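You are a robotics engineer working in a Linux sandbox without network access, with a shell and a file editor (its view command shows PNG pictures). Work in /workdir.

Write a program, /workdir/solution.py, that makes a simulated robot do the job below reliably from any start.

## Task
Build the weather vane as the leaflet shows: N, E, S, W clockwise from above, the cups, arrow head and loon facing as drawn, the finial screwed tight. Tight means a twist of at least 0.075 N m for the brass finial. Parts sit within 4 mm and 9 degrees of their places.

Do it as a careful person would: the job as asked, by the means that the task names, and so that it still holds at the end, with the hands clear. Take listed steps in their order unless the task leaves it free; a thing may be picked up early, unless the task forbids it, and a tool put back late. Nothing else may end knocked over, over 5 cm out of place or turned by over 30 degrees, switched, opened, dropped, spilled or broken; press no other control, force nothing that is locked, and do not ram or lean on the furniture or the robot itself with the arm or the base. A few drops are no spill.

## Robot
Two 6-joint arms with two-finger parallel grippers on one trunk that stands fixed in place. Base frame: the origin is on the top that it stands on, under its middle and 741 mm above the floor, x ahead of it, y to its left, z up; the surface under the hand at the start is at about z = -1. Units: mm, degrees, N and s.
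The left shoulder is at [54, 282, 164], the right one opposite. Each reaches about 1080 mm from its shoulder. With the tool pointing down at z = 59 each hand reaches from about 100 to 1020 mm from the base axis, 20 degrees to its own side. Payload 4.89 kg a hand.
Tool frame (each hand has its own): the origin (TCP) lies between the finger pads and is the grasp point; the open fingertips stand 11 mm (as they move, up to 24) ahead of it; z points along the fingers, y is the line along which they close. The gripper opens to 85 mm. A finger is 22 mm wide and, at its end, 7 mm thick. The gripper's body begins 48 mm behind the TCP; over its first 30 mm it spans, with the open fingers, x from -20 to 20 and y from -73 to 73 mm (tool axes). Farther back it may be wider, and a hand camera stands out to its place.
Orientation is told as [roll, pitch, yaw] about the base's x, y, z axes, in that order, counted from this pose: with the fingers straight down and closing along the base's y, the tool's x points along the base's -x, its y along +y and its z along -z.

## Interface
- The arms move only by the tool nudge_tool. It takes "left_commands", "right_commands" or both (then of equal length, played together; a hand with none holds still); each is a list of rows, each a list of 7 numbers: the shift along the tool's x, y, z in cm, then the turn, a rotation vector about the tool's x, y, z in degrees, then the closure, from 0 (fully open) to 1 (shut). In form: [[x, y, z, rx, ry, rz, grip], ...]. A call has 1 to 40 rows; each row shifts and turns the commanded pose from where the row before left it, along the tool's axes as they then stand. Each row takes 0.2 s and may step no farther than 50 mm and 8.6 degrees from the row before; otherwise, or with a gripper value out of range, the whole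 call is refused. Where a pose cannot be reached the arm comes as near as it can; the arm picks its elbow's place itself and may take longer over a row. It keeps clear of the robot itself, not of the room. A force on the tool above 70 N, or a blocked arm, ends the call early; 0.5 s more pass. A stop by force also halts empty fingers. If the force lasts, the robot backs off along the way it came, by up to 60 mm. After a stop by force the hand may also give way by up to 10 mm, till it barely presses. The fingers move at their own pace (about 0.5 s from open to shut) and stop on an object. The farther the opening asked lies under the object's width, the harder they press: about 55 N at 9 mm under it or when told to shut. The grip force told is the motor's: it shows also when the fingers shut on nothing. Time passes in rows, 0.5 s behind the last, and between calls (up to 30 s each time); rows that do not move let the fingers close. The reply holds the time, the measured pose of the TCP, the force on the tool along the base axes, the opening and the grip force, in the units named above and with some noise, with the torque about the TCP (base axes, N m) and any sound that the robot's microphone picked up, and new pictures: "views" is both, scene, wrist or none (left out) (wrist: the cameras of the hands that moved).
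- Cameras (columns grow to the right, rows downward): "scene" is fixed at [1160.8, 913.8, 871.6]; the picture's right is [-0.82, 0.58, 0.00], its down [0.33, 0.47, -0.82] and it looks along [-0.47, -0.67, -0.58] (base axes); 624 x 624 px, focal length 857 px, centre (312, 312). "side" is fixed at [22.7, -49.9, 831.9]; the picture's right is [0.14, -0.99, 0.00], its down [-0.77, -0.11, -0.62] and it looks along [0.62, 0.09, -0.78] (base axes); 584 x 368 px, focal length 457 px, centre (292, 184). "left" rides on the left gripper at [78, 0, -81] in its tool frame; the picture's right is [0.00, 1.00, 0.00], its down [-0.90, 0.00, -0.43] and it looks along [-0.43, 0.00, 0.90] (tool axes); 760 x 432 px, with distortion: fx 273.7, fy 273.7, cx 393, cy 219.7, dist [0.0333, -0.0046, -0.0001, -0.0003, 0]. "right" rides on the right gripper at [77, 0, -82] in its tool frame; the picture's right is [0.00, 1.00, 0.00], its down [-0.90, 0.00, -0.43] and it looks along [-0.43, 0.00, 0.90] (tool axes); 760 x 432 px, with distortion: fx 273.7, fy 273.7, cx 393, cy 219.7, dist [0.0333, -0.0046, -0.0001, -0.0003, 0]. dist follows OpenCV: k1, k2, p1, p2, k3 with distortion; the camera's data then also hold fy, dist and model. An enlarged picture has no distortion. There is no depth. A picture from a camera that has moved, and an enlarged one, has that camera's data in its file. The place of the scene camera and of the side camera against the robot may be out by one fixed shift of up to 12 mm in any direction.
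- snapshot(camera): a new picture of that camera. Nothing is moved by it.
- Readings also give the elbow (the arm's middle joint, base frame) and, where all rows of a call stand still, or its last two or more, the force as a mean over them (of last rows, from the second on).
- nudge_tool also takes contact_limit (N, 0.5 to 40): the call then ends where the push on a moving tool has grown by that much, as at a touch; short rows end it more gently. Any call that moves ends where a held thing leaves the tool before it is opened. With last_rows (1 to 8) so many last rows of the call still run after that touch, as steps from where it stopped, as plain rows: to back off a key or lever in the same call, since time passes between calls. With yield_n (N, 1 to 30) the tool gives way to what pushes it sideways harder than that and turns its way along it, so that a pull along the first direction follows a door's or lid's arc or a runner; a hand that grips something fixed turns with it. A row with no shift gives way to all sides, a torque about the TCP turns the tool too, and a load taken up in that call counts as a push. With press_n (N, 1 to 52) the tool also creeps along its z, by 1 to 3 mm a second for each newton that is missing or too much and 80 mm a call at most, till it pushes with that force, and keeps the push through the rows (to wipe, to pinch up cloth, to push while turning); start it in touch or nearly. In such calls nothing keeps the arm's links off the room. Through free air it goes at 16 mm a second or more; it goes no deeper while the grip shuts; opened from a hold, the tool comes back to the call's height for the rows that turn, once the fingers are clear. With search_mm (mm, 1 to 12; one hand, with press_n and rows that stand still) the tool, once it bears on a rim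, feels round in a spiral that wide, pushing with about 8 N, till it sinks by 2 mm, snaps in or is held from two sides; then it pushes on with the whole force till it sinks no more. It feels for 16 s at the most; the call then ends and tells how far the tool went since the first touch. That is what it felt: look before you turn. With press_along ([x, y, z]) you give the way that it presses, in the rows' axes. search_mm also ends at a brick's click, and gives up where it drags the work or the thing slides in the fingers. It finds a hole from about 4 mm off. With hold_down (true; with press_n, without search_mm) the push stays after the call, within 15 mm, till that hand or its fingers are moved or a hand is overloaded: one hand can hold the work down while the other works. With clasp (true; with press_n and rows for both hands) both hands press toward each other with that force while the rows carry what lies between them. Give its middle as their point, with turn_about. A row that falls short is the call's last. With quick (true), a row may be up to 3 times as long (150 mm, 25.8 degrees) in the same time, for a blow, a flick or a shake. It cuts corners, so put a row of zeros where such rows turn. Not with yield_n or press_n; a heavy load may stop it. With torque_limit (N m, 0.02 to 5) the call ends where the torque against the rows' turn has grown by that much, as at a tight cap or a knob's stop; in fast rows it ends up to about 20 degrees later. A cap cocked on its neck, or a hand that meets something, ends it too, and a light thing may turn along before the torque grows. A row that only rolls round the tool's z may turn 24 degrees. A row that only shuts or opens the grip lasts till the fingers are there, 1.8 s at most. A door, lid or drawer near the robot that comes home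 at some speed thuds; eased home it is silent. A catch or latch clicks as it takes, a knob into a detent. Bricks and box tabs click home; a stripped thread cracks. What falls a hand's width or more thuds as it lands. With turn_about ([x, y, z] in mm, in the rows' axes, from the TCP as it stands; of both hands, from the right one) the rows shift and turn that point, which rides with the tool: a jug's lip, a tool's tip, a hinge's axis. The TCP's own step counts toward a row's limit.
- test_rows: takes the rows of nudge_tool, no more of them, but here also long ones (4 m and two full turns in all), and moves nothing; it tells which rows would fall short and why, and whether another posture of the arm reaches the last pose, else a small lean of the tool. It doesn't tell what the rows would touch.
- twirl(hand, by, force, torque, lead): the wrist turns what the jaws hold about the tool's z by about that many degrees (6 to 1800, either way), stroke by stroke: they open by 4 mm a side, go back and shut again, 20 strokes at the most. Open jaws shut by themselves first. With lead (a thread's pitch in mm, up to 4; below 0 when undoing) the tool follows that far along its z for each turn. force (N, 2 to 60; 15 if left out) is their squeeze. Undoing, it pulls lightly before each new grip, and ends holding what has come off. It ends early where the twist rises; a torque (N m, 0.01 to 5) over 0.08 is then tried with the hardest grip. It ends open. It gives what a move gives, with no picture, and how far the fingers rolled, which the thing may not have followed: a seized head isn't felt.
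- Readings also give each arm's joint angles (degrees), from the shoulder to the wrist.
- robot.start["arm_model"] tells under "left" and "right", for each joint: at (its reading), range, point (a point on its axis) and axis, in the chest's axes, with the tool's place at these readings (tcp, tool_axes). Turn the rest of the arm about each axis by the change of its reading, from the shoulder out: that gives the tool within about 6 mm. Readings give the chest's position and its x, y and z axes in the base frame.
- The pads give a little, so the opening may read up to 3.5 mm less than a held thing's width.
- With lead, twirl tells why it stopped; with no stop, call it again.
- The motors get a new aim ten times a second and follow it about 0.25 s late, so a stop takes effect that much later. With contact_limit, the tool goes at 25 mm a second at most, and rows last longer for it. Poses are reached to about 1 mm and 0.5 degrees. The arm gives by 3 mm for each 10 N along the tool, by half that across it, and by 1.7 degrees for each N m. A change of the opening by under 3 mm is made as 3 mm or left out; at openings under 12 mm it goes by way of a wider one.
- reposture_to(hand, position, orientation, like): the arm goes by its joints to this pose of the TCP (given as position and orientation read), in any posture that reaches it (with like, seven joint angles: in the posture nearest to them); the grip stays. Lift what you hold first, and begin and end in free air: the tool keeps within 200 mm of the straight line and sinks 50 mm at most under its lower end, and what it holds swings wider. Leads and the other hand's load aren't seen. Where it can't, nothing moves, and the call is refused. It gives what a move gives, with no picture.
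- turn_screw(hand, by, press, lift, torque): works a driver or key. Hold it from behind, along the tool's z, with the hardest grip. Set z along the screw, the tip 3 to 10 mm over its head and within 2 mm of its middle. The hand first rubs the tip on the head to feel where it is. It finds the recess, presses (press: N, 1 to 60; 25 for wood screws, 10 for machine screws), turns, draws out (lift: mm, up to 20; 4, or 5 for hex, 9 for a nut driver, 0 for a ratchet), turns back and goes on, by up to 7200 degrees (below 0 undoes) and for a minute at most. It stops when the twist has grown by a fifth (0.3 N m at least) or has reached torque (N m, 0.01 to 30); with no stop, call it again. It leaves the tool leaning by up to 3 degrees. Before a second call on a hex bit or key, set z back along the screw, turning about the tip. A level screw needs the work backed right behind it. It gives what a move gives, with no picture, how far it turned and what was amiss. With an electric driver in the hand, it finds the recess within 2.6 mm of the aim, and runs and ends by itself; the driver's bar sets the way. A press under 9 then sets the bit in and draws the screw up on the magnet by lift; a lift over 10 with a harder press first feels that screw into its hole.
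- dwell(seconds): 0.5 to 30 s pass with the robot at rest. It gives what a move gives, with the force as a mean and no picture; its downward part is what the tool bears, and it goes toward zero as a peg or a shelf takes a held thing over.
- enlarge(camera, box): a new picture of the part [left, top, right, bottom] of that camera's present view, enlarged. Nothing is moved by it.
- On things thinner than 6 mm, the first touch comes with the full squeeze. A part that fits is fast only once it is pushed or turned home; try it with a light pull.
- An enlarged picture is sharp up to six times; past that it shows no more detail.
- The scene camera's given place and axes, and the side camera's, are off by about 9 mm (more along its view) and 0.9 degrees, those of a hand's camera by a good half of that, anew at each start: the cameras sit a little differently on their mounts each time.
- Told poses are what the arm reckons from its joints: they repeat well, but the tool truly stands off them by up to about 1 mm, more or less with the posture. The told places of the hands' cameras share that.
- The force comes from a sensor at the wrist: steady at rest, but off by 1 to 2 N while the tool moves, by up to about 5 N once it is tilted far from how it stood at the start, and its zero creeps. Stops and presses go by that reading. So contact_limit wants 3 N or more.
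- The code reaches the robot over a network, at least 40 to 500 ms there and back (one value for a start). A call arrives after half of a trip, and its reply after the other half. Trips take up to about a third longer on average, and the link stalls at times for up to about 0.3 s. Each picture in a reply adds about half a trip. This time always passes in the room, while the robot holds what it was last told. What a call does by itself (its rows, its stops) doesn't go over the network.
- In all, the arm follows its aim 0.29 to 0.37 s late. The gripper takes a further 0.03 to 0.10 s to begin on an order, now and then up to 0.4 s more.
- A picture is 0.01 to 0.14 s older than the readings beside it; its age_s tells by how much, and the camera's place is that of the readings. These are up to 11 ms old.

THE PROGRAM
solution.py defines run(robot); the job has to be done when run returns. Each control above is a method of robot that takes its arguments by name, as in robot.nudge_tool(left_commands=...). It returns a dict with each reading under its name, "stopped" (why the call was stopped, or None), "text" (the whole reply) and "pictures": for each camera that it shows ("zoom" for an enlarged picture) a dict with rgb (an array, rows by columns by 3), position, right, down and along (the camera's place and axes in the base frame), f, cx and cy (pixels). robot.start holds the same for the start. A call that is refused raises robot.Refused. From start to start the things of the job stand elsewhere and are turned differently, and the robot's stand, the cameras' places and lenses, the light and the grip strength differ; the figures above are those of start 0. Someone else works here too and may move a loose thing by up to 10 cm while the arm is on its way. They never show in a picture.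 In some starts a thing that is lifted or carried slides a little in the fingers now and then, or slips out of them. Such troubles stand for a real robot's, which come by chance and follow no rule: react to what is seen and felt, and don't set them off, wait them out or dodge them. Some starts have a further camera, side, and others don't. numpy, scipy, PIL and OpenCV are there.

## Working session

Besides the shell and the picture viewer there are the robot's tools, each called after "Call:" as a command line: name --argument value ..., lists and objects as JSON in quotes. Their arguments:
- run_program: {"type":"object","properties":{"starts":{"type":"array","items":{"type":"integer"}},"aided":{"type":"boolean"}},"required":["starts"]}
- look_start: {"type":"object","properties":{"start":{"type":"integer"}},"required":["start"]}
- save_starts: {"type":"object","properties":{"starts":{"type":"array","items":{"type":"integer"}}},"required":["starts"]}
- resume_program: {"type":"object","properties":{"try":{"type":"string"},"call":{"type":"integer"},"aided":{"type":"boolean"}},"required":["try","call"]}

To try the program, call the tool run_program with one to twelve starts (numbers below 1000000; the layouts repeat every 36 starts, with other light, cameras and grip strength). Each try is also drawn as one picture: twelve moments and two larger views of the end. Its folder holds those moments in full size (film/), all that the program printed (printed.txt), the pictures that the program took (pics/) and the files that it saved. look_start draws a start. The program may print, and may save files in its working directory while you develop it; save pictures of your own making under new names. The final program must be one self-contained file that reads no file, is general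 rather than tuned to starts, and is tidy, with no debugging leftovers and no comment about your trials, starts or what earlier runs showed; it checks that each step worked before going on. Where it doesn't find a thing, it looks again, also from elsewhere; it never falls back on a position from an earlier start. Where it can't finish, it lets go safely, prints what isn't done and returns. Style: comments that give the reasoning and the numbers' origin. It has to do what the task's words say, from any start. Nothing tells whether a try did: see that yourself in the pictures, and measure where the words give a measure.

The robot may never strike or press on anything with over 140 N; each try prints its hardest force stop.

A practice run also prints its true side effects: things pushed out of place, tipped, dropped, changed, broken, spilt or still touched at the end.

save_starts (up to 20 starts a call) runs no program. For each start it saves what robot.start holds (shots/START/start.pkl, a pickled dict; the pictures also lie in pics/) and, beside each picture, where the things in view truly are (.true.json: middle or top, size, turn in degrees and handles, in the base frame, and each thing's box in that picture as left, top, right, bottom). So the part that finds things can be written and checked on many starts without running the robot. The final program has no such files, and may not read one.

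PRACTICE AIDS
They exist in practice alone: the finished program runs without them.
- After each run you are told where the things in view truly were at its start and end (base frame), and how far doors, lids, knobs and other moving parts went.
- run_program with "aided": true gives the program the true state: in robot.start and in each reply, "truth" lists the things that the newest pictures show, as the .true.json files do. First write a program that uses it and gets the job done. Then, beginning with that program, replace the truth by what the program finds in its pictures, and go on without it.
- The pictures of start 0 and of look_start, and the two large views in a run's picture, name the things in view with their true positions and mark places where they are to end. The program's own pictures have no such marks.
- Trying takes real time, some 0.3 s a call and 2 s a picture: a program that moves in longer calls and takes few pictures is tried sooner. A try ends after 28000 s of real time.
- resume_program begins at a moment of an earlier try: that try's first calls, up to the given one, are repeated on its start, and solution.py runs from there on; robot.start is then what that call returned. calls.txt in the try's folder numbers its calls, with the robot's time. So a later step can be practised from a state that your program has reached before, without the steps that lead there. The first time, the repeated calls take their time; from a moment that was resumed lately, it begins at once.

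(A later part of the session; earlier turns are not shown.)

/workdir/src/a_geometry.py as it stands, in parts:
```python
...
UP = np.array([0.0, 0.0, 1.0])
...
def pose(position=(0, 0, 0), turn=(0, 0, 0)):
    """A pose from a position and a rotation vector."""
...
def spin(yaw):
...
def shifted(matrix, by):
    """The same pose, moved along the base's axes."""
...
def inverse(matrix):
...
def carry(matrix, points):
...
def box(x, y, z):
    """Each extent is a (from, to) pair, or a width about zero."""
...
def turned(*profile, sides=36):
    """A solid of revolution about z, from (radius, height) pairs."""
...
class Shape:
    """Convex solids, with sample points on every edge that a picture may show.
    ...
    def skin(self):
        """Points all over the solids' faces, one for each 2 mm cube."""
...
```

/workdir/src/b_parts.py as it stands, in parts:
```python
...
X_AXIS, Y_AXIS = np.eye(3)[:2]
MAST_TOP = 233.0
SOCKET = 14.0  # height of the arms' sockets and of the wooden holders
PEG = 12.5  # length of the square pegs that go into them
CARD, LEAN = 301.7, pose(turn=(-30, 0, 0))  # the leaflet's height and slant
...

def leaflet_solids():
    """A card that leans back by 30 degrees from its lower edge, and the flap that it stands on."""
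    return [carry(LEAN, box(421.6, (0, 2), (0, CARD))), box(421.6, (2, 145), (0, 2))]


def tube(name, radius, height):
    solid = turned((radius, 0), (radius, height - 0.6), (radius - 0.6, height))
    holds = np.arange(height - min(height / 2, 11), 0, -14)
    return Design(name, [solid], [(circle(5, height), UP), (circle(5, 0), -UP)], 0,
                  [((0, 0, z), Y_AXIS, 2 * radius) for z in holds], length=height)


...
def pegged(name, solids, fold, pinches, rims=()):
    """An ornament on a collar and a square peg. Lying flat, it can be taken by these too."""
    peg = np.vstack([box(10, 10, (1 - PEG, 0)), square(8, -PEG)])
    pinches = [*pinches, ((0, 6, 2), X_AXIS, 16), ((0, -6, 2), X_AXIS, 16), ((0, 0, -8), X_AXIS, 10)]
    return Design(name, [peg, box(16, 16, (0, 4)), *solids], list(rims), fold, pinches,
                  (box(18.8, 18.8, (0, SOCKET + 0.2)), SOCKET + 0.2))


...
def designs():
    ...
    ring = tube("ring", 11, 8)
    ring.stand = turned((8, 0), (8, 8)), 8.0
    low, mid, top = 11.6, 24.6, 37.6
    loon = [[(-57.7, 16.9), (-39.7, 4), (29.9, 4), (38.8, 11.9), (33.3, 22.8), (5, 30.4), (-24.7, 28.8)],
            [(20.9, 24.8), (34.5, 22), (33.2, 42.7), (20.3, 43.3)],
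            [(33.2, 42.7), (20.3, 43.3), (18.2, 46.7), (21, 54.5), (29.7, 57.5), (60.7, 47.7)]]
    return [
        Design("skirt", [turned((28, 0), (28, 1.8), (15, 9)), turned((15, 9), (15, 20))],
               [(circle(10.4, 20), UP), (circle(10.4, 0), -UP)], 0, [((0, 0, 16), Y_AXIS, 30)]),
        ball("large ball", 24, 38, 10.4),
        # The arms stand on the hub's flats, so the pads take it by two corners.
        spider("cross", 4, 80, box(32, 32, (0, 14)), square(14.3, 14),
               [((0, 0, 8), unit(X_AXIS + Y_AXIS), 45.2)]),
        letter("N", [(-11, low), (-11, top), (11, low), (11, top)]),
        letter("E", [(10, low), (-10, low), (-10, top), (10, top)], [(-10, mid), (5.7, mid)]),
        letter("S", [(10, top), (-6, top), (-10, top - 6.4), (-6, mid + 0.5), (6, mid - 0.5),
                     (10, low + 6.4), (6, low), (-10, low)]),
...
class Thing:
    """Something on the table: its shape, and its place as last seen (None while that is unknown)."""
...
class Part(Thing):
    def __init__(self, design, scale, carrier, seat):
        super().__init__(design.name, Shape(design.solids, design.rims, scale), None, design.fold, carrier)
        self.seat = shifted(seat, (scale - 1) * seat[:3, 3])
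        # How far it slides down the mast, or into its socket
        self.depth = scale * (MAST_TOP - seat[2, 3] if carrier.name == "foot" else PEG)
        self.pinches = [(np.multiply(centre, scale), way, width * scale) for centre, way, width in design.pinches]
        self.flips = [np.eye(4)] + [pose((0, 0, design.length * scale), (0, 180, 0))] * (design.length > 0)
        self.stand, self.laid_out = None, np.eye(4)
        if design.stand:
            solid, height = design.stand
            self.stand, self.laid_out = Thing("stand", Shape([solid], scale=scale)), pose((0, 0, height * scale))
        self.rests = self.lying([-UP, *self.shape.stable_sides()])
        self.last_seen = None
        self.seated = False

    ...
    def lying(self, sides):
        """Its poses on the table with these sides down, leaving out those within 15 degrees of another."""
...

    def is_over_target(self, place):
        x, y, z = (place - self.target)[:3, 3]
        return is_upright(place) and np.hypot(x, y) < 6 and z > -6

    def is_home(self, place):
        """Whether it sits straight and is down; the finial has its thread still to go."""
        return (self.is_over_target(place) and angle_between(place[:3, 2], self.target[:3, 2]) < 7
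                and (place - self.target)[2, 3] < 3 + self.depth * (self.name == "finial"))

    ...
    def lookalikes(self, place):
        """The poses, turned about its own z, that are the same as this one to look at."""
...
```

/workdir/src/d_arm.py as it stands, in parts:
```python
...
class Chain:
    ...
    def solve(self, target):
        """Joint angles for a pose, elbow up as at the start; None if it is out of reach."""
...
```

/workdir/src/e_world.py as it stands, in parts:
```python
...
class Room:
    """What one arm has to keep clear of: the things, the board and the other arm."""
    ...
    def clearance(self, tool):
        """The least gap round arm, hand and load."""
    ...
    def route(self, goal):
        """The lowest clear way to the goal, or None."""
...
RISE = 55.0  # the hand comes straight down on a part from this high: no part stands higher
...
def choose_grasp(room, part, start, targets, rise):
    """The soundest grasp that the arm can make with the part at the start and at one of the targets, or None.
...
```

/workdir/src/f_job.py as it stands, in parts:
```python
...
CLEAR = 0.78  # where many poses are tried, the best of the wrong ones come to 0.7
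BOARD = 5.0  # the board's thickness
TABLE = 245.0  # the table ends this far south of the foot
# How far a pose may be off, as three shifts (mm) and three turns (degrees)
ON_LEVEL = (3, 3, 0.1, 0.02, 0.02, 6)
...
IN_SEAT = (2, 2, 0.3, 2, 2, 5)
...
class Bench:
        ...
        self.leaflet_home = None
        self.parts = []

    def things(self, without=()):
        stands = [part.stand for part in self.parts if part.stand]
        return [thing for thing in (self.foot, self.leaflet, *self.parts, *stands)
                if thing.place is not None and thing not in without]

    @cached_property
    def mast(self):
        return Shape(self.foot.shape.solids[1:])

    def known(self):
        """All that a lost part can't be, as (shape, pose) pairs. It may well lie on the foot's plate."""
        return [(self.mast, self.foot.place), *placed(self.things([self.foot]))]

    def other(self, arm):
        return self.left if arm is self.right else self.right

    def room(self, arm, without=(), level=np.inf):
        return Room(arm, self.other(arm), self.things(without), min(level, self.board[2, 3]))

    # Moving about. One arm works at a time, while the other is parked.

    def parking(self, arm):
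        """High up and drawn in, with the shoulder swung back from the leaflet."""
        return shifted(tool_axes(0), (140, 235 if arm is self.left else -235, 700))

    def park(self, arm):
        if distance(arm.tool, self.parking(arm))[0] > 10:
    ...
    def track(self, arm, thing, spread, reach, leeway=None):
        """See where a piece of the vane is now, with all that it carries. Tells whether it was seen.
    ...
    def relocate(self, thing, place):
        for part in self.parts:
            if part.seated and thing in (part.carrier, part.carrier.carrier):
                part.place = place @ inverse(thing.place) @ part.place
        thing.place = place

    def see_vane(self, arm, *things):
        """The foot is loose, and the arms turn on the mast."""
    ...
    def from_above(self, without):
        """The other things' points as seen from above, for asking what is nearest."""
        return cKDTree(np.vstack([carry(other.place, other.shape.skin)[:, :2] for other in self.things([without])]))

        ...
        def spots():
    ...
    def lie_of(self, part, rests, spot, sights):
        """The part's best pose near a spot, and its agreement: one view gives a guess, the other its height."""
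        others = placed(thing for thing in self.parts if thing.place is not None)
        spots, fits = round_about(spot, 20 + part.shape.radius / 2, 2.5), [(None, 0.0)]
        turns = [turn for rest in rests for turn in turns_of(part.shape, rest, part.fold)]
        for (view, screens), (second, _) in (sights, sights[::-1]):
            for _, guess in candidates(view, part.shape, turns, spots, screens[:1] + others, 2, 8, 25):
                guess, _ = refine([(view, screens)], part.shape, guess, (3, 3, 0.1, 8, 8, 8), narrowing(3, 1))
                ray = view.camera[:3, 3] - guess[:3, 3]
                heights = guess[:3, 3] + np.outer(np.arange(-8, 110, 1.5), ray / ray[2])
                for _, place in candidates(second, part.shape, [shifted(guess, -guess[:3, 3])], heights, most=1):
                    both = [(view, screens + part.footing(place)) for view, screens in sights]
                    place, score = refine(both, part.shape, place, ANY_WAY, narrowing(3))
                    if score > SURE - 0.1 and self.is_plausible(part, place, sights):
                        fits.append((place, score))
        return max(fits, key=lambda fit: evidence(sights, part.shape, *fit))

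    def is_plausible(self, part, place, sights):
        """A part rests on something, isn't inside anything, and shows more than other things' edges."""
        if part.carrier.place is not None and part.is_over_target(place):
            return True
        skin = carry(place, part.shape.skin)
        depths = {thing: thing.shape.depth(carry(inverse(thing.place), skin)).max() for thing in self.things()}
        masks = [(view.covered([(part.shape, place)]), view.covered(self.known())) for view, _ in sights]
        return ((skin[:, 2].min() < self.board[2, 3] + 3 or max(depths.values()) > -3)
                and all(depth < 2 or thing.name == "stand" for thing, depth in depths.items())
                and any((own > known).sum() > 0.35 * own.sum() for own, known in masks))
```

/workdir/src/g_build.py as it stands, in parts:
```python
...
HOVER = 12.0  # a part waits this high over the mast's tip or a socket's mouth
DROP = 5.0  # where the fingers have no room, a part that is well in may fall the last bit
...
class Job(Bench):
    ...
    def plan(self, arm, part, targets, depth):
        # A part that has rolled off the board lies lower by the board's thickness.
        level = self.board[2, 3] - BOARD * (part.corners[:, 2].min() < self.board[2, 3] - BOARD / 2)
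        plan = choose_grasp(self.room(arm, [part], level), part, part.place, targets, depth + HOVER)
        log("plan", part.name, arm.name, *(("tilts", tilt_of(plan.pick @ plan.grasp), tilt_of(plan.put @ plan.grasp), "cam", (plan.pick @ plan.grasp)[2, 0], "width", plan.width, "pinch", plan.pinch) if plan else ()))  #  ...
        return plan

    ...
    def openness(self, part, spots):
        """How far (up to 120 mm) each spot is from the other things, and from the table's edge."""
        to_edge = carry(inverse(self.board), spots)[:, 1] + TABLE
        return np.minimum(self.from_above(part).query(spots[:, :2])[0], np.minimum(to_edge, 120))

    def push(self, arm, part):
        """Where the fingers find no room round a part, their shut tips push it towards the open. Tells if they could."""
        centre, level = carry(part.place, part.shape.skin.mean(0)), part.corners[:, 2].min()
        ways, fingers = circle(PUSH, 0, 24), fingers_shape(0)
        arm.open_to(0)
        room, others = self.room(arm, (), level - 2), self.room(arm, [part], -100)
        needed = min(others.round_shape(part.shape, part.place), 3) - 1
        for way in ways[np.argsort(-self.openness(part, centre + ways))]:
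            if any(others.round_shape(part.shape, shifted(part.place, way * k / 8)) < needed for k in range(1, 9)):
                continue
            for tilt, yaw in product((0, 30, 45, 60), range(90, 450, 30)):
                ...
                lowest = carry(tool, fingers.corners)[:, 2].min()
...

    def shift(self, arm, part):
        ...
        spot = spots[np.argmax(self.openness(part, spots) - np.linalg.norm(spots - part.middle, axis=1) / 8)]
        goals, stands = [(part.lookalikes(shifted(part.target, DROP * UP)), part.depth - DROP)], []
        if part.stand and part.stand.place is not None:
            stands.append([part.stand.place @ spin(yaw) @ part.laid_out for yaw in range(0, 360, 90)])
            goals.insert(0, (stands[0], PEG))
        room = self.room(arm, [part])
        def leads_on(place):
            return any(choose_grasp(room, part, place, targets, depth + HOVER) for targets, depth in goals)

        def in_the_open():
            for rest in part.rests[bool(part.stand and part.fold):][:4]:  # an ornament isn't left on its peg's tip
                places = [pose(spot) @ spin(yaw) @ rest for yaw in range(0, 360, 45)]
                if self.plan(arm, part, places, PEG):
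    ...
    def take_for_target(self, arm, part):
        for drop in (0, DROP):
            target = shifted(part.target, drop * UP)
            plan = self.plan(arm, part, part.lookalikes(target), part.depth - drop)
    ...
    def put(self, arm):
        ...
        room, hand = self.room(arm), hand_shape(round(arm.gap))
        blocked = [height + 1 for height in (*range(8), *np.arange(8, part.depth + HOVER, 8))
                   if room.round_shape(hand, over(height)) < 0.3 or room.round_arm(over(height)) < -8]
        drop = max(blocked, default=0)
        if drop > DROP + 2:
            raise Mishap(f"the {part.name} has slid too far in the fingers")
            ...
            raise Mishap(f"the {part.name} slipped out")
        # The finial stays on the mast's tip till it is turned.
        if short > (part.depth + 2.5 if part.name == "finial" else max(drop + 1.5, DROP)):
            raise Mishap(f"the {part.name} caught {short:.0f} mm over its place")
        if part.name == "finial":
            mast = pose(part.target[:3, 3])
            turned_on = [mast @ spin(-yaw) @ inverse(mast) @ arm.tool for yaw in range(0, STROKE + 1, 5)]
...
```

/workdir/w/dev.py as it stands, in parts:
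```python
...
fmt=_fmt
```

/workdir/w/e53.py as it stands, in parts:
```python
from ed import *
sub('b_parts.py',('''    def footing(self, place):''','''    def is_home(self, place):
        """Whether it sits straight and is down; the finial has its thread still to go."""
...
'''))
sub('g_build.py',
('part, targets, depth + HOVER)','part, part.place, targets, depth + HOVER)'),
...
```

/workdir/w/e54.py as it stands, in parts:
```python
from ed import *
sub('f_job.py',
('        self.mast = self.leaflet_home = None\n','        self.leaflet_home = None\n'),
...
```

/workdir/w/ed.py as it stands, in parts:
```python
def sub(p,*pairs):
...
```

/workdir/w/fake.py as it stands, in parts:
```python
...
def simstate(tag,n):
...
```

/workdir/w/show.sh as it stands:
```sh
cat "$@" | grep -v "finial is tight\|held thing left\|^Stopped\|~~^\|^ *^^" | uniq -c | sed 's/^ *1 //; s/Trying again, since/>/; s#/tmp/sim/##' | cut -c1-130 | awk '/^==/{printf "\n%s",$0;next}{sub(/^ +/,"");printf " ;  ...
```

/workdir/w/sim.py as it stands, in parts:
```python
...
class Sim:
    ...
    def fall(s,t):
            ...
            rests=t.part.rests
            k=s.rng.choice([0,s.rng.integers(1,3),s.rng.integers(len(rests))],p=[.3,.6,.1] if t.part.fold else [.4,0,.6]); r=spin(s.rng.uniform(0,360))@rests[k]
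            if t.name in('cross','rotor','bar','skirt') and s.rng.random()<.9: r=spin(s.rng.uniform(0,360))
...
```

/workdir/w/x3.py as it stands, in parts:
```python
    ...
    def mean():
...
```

```bash
cd /workdir/w && sh show.sh /tmp/a.txt /tmp/b.txt
```

```text
== 28_210 OK calls 78 t 107 cpu 15 ; slip cup h 62.19 (363.3 10.3 8.3 |-96.3 0.0 -6.1)
== 7_213 OK calls 60 t 86 cpu 12 ; slip, fell back ring
== 35_500 OK calls 43 t 64 cpu 15 ; slip skirt h 99.45 (-211.6 -60.9 0.0 |0.0 0.0 70.8)
== 4_501 OK calls 57 t 85 cpu 15 ; slip large ball h 86.03 (-211.9 -132.9 0.0 |0.0 0.0 -150.1)
== 9_502 FAIL ['cross'] calls 9 t 14 cpu 3 ; r=f(**k); _calls[:]=[_calls[0]+1,r.get('time_s',_calls[-1])] ; File "/workdir/w/sim.py", line 204, in nudge_tool ; File "/workdir/w/sim.py", line 130, in fall ; k=s.rng.choice([0,s.rng.integers(1,3),s.rng.integers(len(rests))],p=[.3,.6,.1] if t.part.fold else [.4,0,.6]); r=spin(s.rng.un ; IndexError: list index out of range
== 14_503 OK calls 44 t 60 cpu 9 ; slip N h 167.61 (-44.0 104.3 11.9 |0.0 0.0 -9.4)
== 19_504 OK calls 64 t 88 cpu 16 ; slip E h 48.87 (-315.2 -62.3 8.0 |97.9 0.0 -40.1)
== 24_505 OK calls 56 t 81 cpu 9 ; slip S h 43.77 (-349.1 13.5 12.1 |0.0 0.0 1.1)
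== 29_506 OK calls 45 t 69 cpu 8 ; slip, fell back W
== 34_507 OK calls 44 t 63 cpu 10 ; slip sleeve h 30.00 (-277.4 -42.1 0.0 |0.0 0.0 144.3)
== 3_508 OK calls 59 t 80 cpu 8 ; slip rotor h 130.34 (157.7 55.0 0.0 |0.0 0.0 -11.9)
== 8_509 OK calls 60 t 82 cpu 9 ; slip cup h 59.13 (338.6 15.1 12.1 |0.0 0.0 165.7)
== 13_510 FAIL ['cup'] calls 42 t 65 cpu 37 ; slip cup h 61.63 (352.0 16.2 8.2 |-96.3 0.0 85.7) ; 2 > the left arm has no clear way.
== 18_511 OK calls 73 t 96 cpu 15 ; slip cup h 86.26 (357.4 -84.0 12.0 |0.0 0.0 -5.2)
== 23_512 OK calls 59 t 80 cpu 10 ; slip small ball h 64.80 (170.5 -14.6 0.0 |0.0 0.0 -148.0)
== 28_513 OK calls 59 t 80 cpu 11 ; slip ring h 78.12 (228.8 -63.6 0.0 |0.0 0.0 68.6)
== 33_514 FAIL ['bar'] calls 9 t 15 cpu 5 ; r=f(**k); _calls[:]=[_calls[0]+1,r.get('time_s',_calls[-1])] ; File "/workdir/w/sim.py", line 204, in nudge_tool ; File "/workdir/w/sim.py", line 130, in fall ; k=s.rng.choice([0,s.rng.integers(1,3),s.rng.integers(len(rests))],p=[.3,.6,.1] if t.part.fold else [.4,0,.6]); r=spin(s.rng.un ; IndexError: list index out of range
== 2_515 FAIL ['loon'] calls 236 t 362 cpu 129 ; slip loon h 95.31 (265.4 -110.6 8.6 |-97.7 -2.7 114.8) ; 2 > there is no way to bring the loon to its place.
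== 7_516 FAIL ['arrow'] calls 250 t 411 cpu 102 ; slip arrow h 123.80 (107.1 -90.3 8.7 |-101.9 3.2 -83.5) ; 2 > there is no way to bring the arrow to its place.
== 12_517 FAIL ['finial'] calls 235 t 395 cpu 138 ; slip finial h 245.60 (-142.5 -33.5 15.4 |-128.8 -48.1 -68.8) ; 2 > there is no way to bring the finial to its place.
== 5_417 OK calls 223 t 398 cpu 30 ; slip finial h 124.00 (-161.2 -53.6 0.0 |0.0 0.0 79.4)
== 6_600 OK calls 41 t 64 cpu 17 ; slip skirt h 15.00 (-284.6 -140.3 0.0 |0.0 0.0 -106.1)
== 11_601 OK calls 55 t 83 cpu 16 ; slip large ball h 22.50 (-228.2 -154.3 0.0 |0.0 0.0 -120.9)
== 16_602 OK calls 43 t 61 cpu 8 ; slip cross h 89.09 (-164.9 3.6 0.0 |0.0 0.0 7.6)
== 21_603 OK calls 45 t 57 cpu 8 ; slip N h 48.60 (-333.7 -103.6 12.0 |0.0 0.0 133.1)
== 26_604 OK calls 45 t 62 cpu 13 ; slip E h 117.42 (-326.4 7.4 12.5 |0.0 0.0 -170.8)
== 31_605 OK calls 44 t 58 cpu 7 ; slip S h 81.96 (-277.2 17.8 12.1 |0.0 0.0 114.9)
== 5_607 OK calls 46 t 66 cpu 11 ; slip sleeve h 81.81 (-223.9 -103.6 0.0 |0.0 0.0 -128.2)
== 10_608 OK calls 59 t 79 cpu 8 ; slip rotor h 43.69 (152.8 39.7 0.0 |0.0 0.0 -5.6)
== 15_609 OK calls 60 t 86 cpu 12 ; slip cup h 185.98 (115.7 -112.4 7.8 |76.8 0.0 178.6)
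== 20_610 OK calls 60 t 81 cpu 10 ; slip cup h 61.36 (341.3 0.1 7.5 |76.8 0.0 -132.5)
== 25_611 OK calls 80 t 117 cpu 19 ; slip cup h 114.93 (358.5 -29.3 8.1 |-96.3 0.0 96.0)
== 30_612 OK calls 59 t 85 cpu 13 ; slip small ball h 42.28 (193.2 -12.2 24.1 |-175.7 40.7 -51.9)
== 35_613 OK calls 59 t 82 cpu 11 ; slip ring h 200.14 (152.2 -85.6 7.4 |-180.0 0.0 -134.5)
== 4_614 OK calls 72 t 117 cpu 98 ; slip bar h 30.00 (-43.0 -131.1 0.0 |0.0 0.0 -0.5) ; HIT board 9.37
== 9_615 OK calls 60 t 81 cpu 12 ; slip loon h 51.15 (253.2 -146.1 8.6 |97.7 -2.7 122.9)
== 14_616 OK calls 40 t 54 cpu 5
== 19_617 FAIL ['finial'] calls 234 t 358 cpu 105 ; slip finial h 244.00 (-239.2 -156.9 14.9 |-119.3 -31.4 -29.2) ; 2 > there is no way to bring the finial to its place.
```

```bash
cd /workdir/w && sed -i 's/@rests\[k\]$/@rests[k%len(rests)]/' sim.py; for t in 13_510 2_515 7_516 12_517 19_617 4_614; do echo "--- $t"; cut -c1-130 /tmp/sim/$t/log.txt | grep  "plan\|push\|!!\|identify\|##" | uniq -c -w 60 | sed 's/^ *//' | sed -n 5,15p; done
```

```text
--- 13_510
2   identify cup [0.00 0.90] (352.0 16.2 8.3 |-96.4 0.1 85.7) #4
1 plan cup left
1 plan cup left tilts 56.44 40.00 cam 0.83 width 15.59 pinch [-9.0, 0.0, 22.29]
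1 !! the left arm has no clear way
1 plan cup left
1 plan cup left tilts 56.44 40.00 cam 0.83 width 15.59 pinch [-9.0, 0.0, 22.29]
1 !! the left arm has no clear way
1 plan cup left
1 plan cup left tilts 56.44 40.00 cam 0.83 width 15.59 pinch [-9.0, 0.0, 22.29]
1 !! the left arm has no clear way
--- 2_515
2   identify loon [0.00 0.90] (265.4 -110.5 8.7 |-97.5 -2.6 114.8) #3
4 plan loon left
1 plan loon left tilts 7.97 8.17 cam 0.13 width 9.79 pinch [-4.0, 0.0, 17.85]
1 push loon [219.11, -87.88] 0 90
2   identify loon [0.00 0.90] (240.8 -85.0 8.7 |-97.5 -2.6 114.8) #6
4 plan loon left
1 plan loon left tilts 7.97 8.17 cam 0.13 width 9.79 pinch [-4.0, 0.0, 17.85]
1 push loon [194.44, -62.35] 0 90
2   identify loon [0.00 0.91] (216.1 -59.5 8.7 |-97.6 -2.6 114.8) #9
4 plan loon left
1 plan loon left tilts 7.98 8.17 cam 0.13 width 9.79 pinch [-4.0, 0.0, 17.85]
--- 7_516
2   identify arrow [0.00 0.88] (107.1 -90.3 8.8 |-101.9 3.3 -83.5) #4
4 plan arrow left
1 plan arrow left tilts 12.33 12.35 cam 0.21 width 9.61 pinch [-4.0, 0.0, 17.85]
1 push arrow [151.48, -69.87] 0 90
2   identify arrow [0.00 0.88] (135.7 -71.0 8.8 |-102.0 3.3 -83.5) #7
4 plan arrow left
1 plan arrow left tilts 12.39 12.35 cam 0.21 width 9.61 pinch [-4.0, 0.0, 17.85]
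1 push arrow [180.08, -50.58] 0 90
2   identify arrow [0.00 0.86] (164.3 -51.7 8.8 |-101.9 3.2 -83.5) #10
4 plan arrow left
1 plan arrow left tilts 12.35 12.35 cam 0.21 width 9.61 pinch [-4.0, 0.0, 17.85]
--- 12_517
2   identify finial [0.57] (-135.0 -35.3 8.1 |29.2 -3.2 -104.0) #3
2   identify finial [0.57 0.90] (-142.5 -33.5 15.4 |-128.8 -47.9 -68.8) #5
4 plan finial right
1 push finial [-140.88, -74.29] 45 240
2   identify finial [0.00 0.88] (-149.8 -67.7 15.4 |-128.5 -48.3 -69.0) #8
4 plan finial right
1 push finial [-158.0, -105.06] 30 270
2   identify finial [0.00 0.88] (-166.6 -100.7 15.4 |-127.9 -47.8 -69.6) #11
4 plan finial right
1 push finial [-194.67, -114.72] 30 90
2   identify finial [0.00 0.85] (-197.0 -110.6 15.4 |-127.9 -47.6 -69.6) #14
--- 19_617
2   identify finial [0.00 0.88] (-239.2 -156.9 14.9 |-119.0 -30.7 -29.7) #3
4 plan finial right
1 push finial [-227.08, -110.07] 0 90
2   identify finial [0.00 0.88] (-234.9 -121.7 14.9 |-118.7 -30.6 -29.8) #6
4 plan finial right
1 push finial [-187.93, -119.4] 0 90
2   identify finial [0.00 0.88] (-199.6 -126.0 14.9 |-118.7 -30.4 -29.9) #9
4 plan finial right
1 push finial [-231.99, -124.42] 0 90
2   identify finial [0.00 0.89] (-233.3 -130.7 14.9 |-118.8 -30.7 -29.8) #12
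4 plan finial right
--- 4_614
2   identify bar [0.00 0.72] (-39.3 -130.2 10.6 |178.4 -2.7 178.4) #4
2   identify bar [0.00 0.72 0.00] (-39.3 -130.2 10.6 |178.4 -2.7 178.4) #6
4 plan bar right
1 plan bar right tilts 3.16 0.00 cam 0.05 width 23.38 pinch [-9.0, 0.0, 21.98]
1 push bar [-54.59, -167.01] 30 270
1 ## SIM HIT board 9.37
1   identify bar [0.93] (-55.4 -161.7 0.1 |-0.3 -0.0 -0.5) #9
1   identify bar [0.93] (-55.4 -161.7 0.1 |-0.3 -0.0 -0.5) #10
1 plan bar right tilts 0.34 0.00 cam -0.00 width 23.38 pinch [-0.0, 0.0, 14.98]
```

```bash
cd /workdir/w && cat > e55.py <<'EOF'
from ed import *
sub('b_parts.py',
('''    pinches = [*pinches, ((0, 6, 2), X_AXIS, 16), ((0, -6, 2), X_AXIS, 16), ((0, 0, -8), X_AXIS, 10)]
''','''    pinches = [*pinches, *(((0, y, z), X_AXIS, 16) for y, z in ((5.5, 2), (-5.5, 2), (6.5, 3), (-6.5, 3))),
               ((0, 0, -8), X_AXIS, 10)]
'''),
('''-UP)], 0, [((0, 0, 16), Y_AXIS, 30)]),''','''-UP)], 0,
               [((0, 0, 16), Y_AXIS, 30), ((0, 0, 1), Y_AXIS, 56)]),'''),
('''def leaflet_solids():''','''def rim_solids():
    """The outer 15 mm of the board, about the foot as it is laid out."""
    return [*(box(882, y, (-BOARD, 0)) for y in ((-209, -194), (116, 131))),
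            *(box(x, (-209, 131), (-BOARD, 0)) for x in ((-441, -426), (426, 441)))]


def leaflet_solids():'''),
('MAST_TOP = 233.0\n',"MAST_TOP = 233.0\nBOARD = 5.0  # the board's thickness\n"),
('''        self.pinches = [(np''','''        self.thread = self.depth * (design.name == "finial")  # of which it goes so much only by turning
        self.pinches = [(np'''),
('3 + self.depth * (self.name == "finial"))','3 + self.thread)'),
('''    def is_over_target(''','''    def layings(self):
        """The poses in which it may be let go on the table: an ornament flat, any other part upright.

        That may lean, about the line between the pads, as long as it is sure to fall back on its base.
        """
        if self.stand and self.fold:
            return self.rests[1:]
        base, weight = self.shape.corners[self.shape.corners[:, 2] < 0.1], self.shape.skin.mean(0)
        poses = [self.shape.lying(carry(pose(turn=lean * self.pinches[0][1]), -UP))
                 for lean in (0, 25, -25, 45, -45, 60, -60)]
        return [lie for lie in poses if ((carry(lie, base) - carry(lie, weight))[:, :2] @ lie[:2, 2]).max() > -1e-3]

    def is_over_target('''))
sub('f_job.py',
("BOARD = 5.0  # the board's thickness\nTABLE = 245.0  # the table ends this far south of the foot\n",""),
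('''    def room(self, arm, without=(), level=np.inf):
        return Room(arm, self.other(arm), self.things(without), min(level, self.board[2, 3]))
''','''    @cached_property
    def rim(self):
        return Thing("rim", Shape(rim_solids(), scale=self.scale, step=4), self.board)

    def is_off_board(self, point):
        local, corners = carry(inverse(self.board), point), self.rim.shape.corners
        return ((local < corners.min(0)) | (local > corners.max(0)))[:2].any()

    def room(self, arm, without=(), at=None):
        """At a point beside the board the hand may go lower, down to the table."""
        is_low = at is not None and self.is_off_board(at)
        return Room(arm, self.other(arm), self.things(without) + ([self.rim] if is_low else []),
                    self.board[2, 3] - BOARD * is_low)
'''),
('''for other in self.things([without])]))''','''
                                  for other in (self.rim, *self.things([without]))]))'''),
('20 + part.shape.radius / 2, 2.5)','15 + 0.8 * part.shape.radius, 2.5)'),
('''        return ((skin[:, 2].min() < self.board[2, 3] + 3 or max(depths.values()) > -3)
''','''        lowest = skin[skin[:, 2].argmin()]
        height = lowest[2] - self.board[2, 3] + BOARD * self.is_off_board(lowest)
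        return (height > -2.5 and (height < 3 or max(depths.values()) > -3)
'''))
sub('g_build.py',
('''        # A part that has rolled off the board lies lower by the board's thickness.
        level = self.board[2, 3] - BOARD * (part.corners[:, 2].min() < self.board[2, 3] - BOARD / 2)
''',''),
('self.room(arm, [part], level), part','self.room(arm, [part], part.middle), part'),
('''        """How far (up to 120 mm) each spot is from the other things, and from the table's edge."""
        to_edge = carry(inverse(self.board), spots)[:, 1] + TABLE
        return np.minimum(self.from_above(part).query(spots[:, :2])[0], np.minimum(to_edge, 120))
''','''        """How far each spot is from the other things and from the board's edge; off the board, below zero."""
        gaps = self.from_above(part).query(spots[:, :2])[0]
        return np.where([self.is_off_board(spot) for spot in spots], -gaps, gaps)
'''),
('''        room, others = self.room(arm, (), level - 2), self.room(arm, [part], -100)
''','''        room, others = self.room(arm, (), centre), self.room(arm, [part], centre)
        room.level = others.level = room.level - 3  # so that the part and the tips count as clear of the table
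'''),
('''        for drop in (0, DROP):
''','''        for drop in (part.thread, max(part.thread, DROP)):
'''),
('''[(part.lookalikes(shifted(part.target, DROP * UP)), part.depth - DROP)], []''','''[(part.lookalikes(shifted(part.target, DROP * UP)), PEG)], []'''),
('''            stands.append([part.stand.place @ spin(yaw) @ part.laid_out for yaw in range(0, 360, 90)])
''','''            stands.append([shifted(part.stand.place, DROP * UP * bool(part.fold)) @ spin(yaw) @ part.laid_out
                           for yaw in range(0, 360, 90)])
'''),
('''            return any(choose_grasp(room, part, place, targets, depth + HOVER) for targets, depth in goals)
''','''            return part.carrier is self.foot or any(
                choose_grasp(room, part, place, targets, depth + HOVER) for targets, depth in goals)
'''),
('''            for rest in part.rests[bool(part.stand and part.fold):][:4]:  # an ornament isn't left on its peg's tip
''','''            for rest in part.layings():
'''),
('if drop > DROP + 2:','if drop > max(DROP, part.thread) + 2:'),
('''        # The finial stays on the mast's tip till it is turned.
        if short > (part.depth + 2.5 if part.name == "finial" else max(drop + 1.5, DROP)):''','''        if short > max(part.thread + 2.5, drop + 1.5, DROP):'''),
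('(*range(8), *np.arange(8, part.depth + HOVER, 8))','(*range(12), *np.arange(12, part.depth + HOVER, 8))'),
('''        if part.name == "finial":
            mast''','''        if part.thread:
            mast'''),
('''        if part.name == "finial":
            self.screw''','''        if part.thread:
            self.screw'''),
('''        part.place = place
        if not self.track(arm, part, IN_SEAT, 3):
            part.place = None
''','''        part.place = None  # it may have settled otherwise
'''))
EOF
python3 e55.py; cat > t44.py <<'EOF'
from fake import *
import os
n=sorted(f for f in os.listdir('/tmp/sim/13_510') if f.startswith('state'))[-1][5:-4]
j=simstate('13_510',n); p=j.parts[10]; a=j.left
t=shifted(p.target,DROP*UP); pl=j.plan(a,p,[t],p.depth-DROP); g=shifted(pl.pick@pl.grasp,(0,0,RISE)); r=j.room(a)
print(fmt(inverse(j.board)@g),r.clearance(g),a.chain.solve(g),a.angles,fmt(a.tool))
for z in range(0,400,40): print(z,r.clearance(shifted(g,z*UP)),a.chain.solve(shifted(g,z*UP)))
print(r.route(g) is not None)
EOF
python3 t44.py
```

```text
plan cup left tilts 56.44 40.00 cam 0.83 width 15.59 pinch [-7.0, 0.0, 21.29]
(334.5 17.6 86.8 |179.8 -56.4 -4.1) 10.496605043828538 [ 13.29  18.42 128.36 139.44 146.13 -81.03] [ 24.91 -13.01  34.9   21.89  90.    24.92] (140.0 235.0 700.0 |-180.0 0.0 -180.0)
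0 10.496605043828538 [ 13.29  18.42 128.36 139.44 146.13 -81.03]
40 10.457428025594936 [ 13.3   12.98 126.7  132.34 146.13 -81.03]
80 10.46019807948079 [ 13.3    8.19 124.41 125.27 146.13 -81.03]
120 10.472238936331166 [ 13.3    4.14 121.54 118.33 146.13 -81.03]
160 10.48239879884295 [ 13.3    0.81 118.12 111.59 146.13 -81.03]
200 10.4887488908725 [ 13.3   -1.79 114.21 105.07 146.13 -81.03]
240 10.492120588733655 [ 13.3   -3.71 109.83  98.77 146.13 -81.03]
280 10.493630370453502 [ 13.3   -4.99 104.99  92.66 146.13 -81.03]
320 10.494063890835037 [ 13.3   -5.67  99.71  86.7  146.13 -81.03]
360 10.493878183403694 [ 13.3   -5.77  93.95  80.83 146.13 -81.03]
False
```

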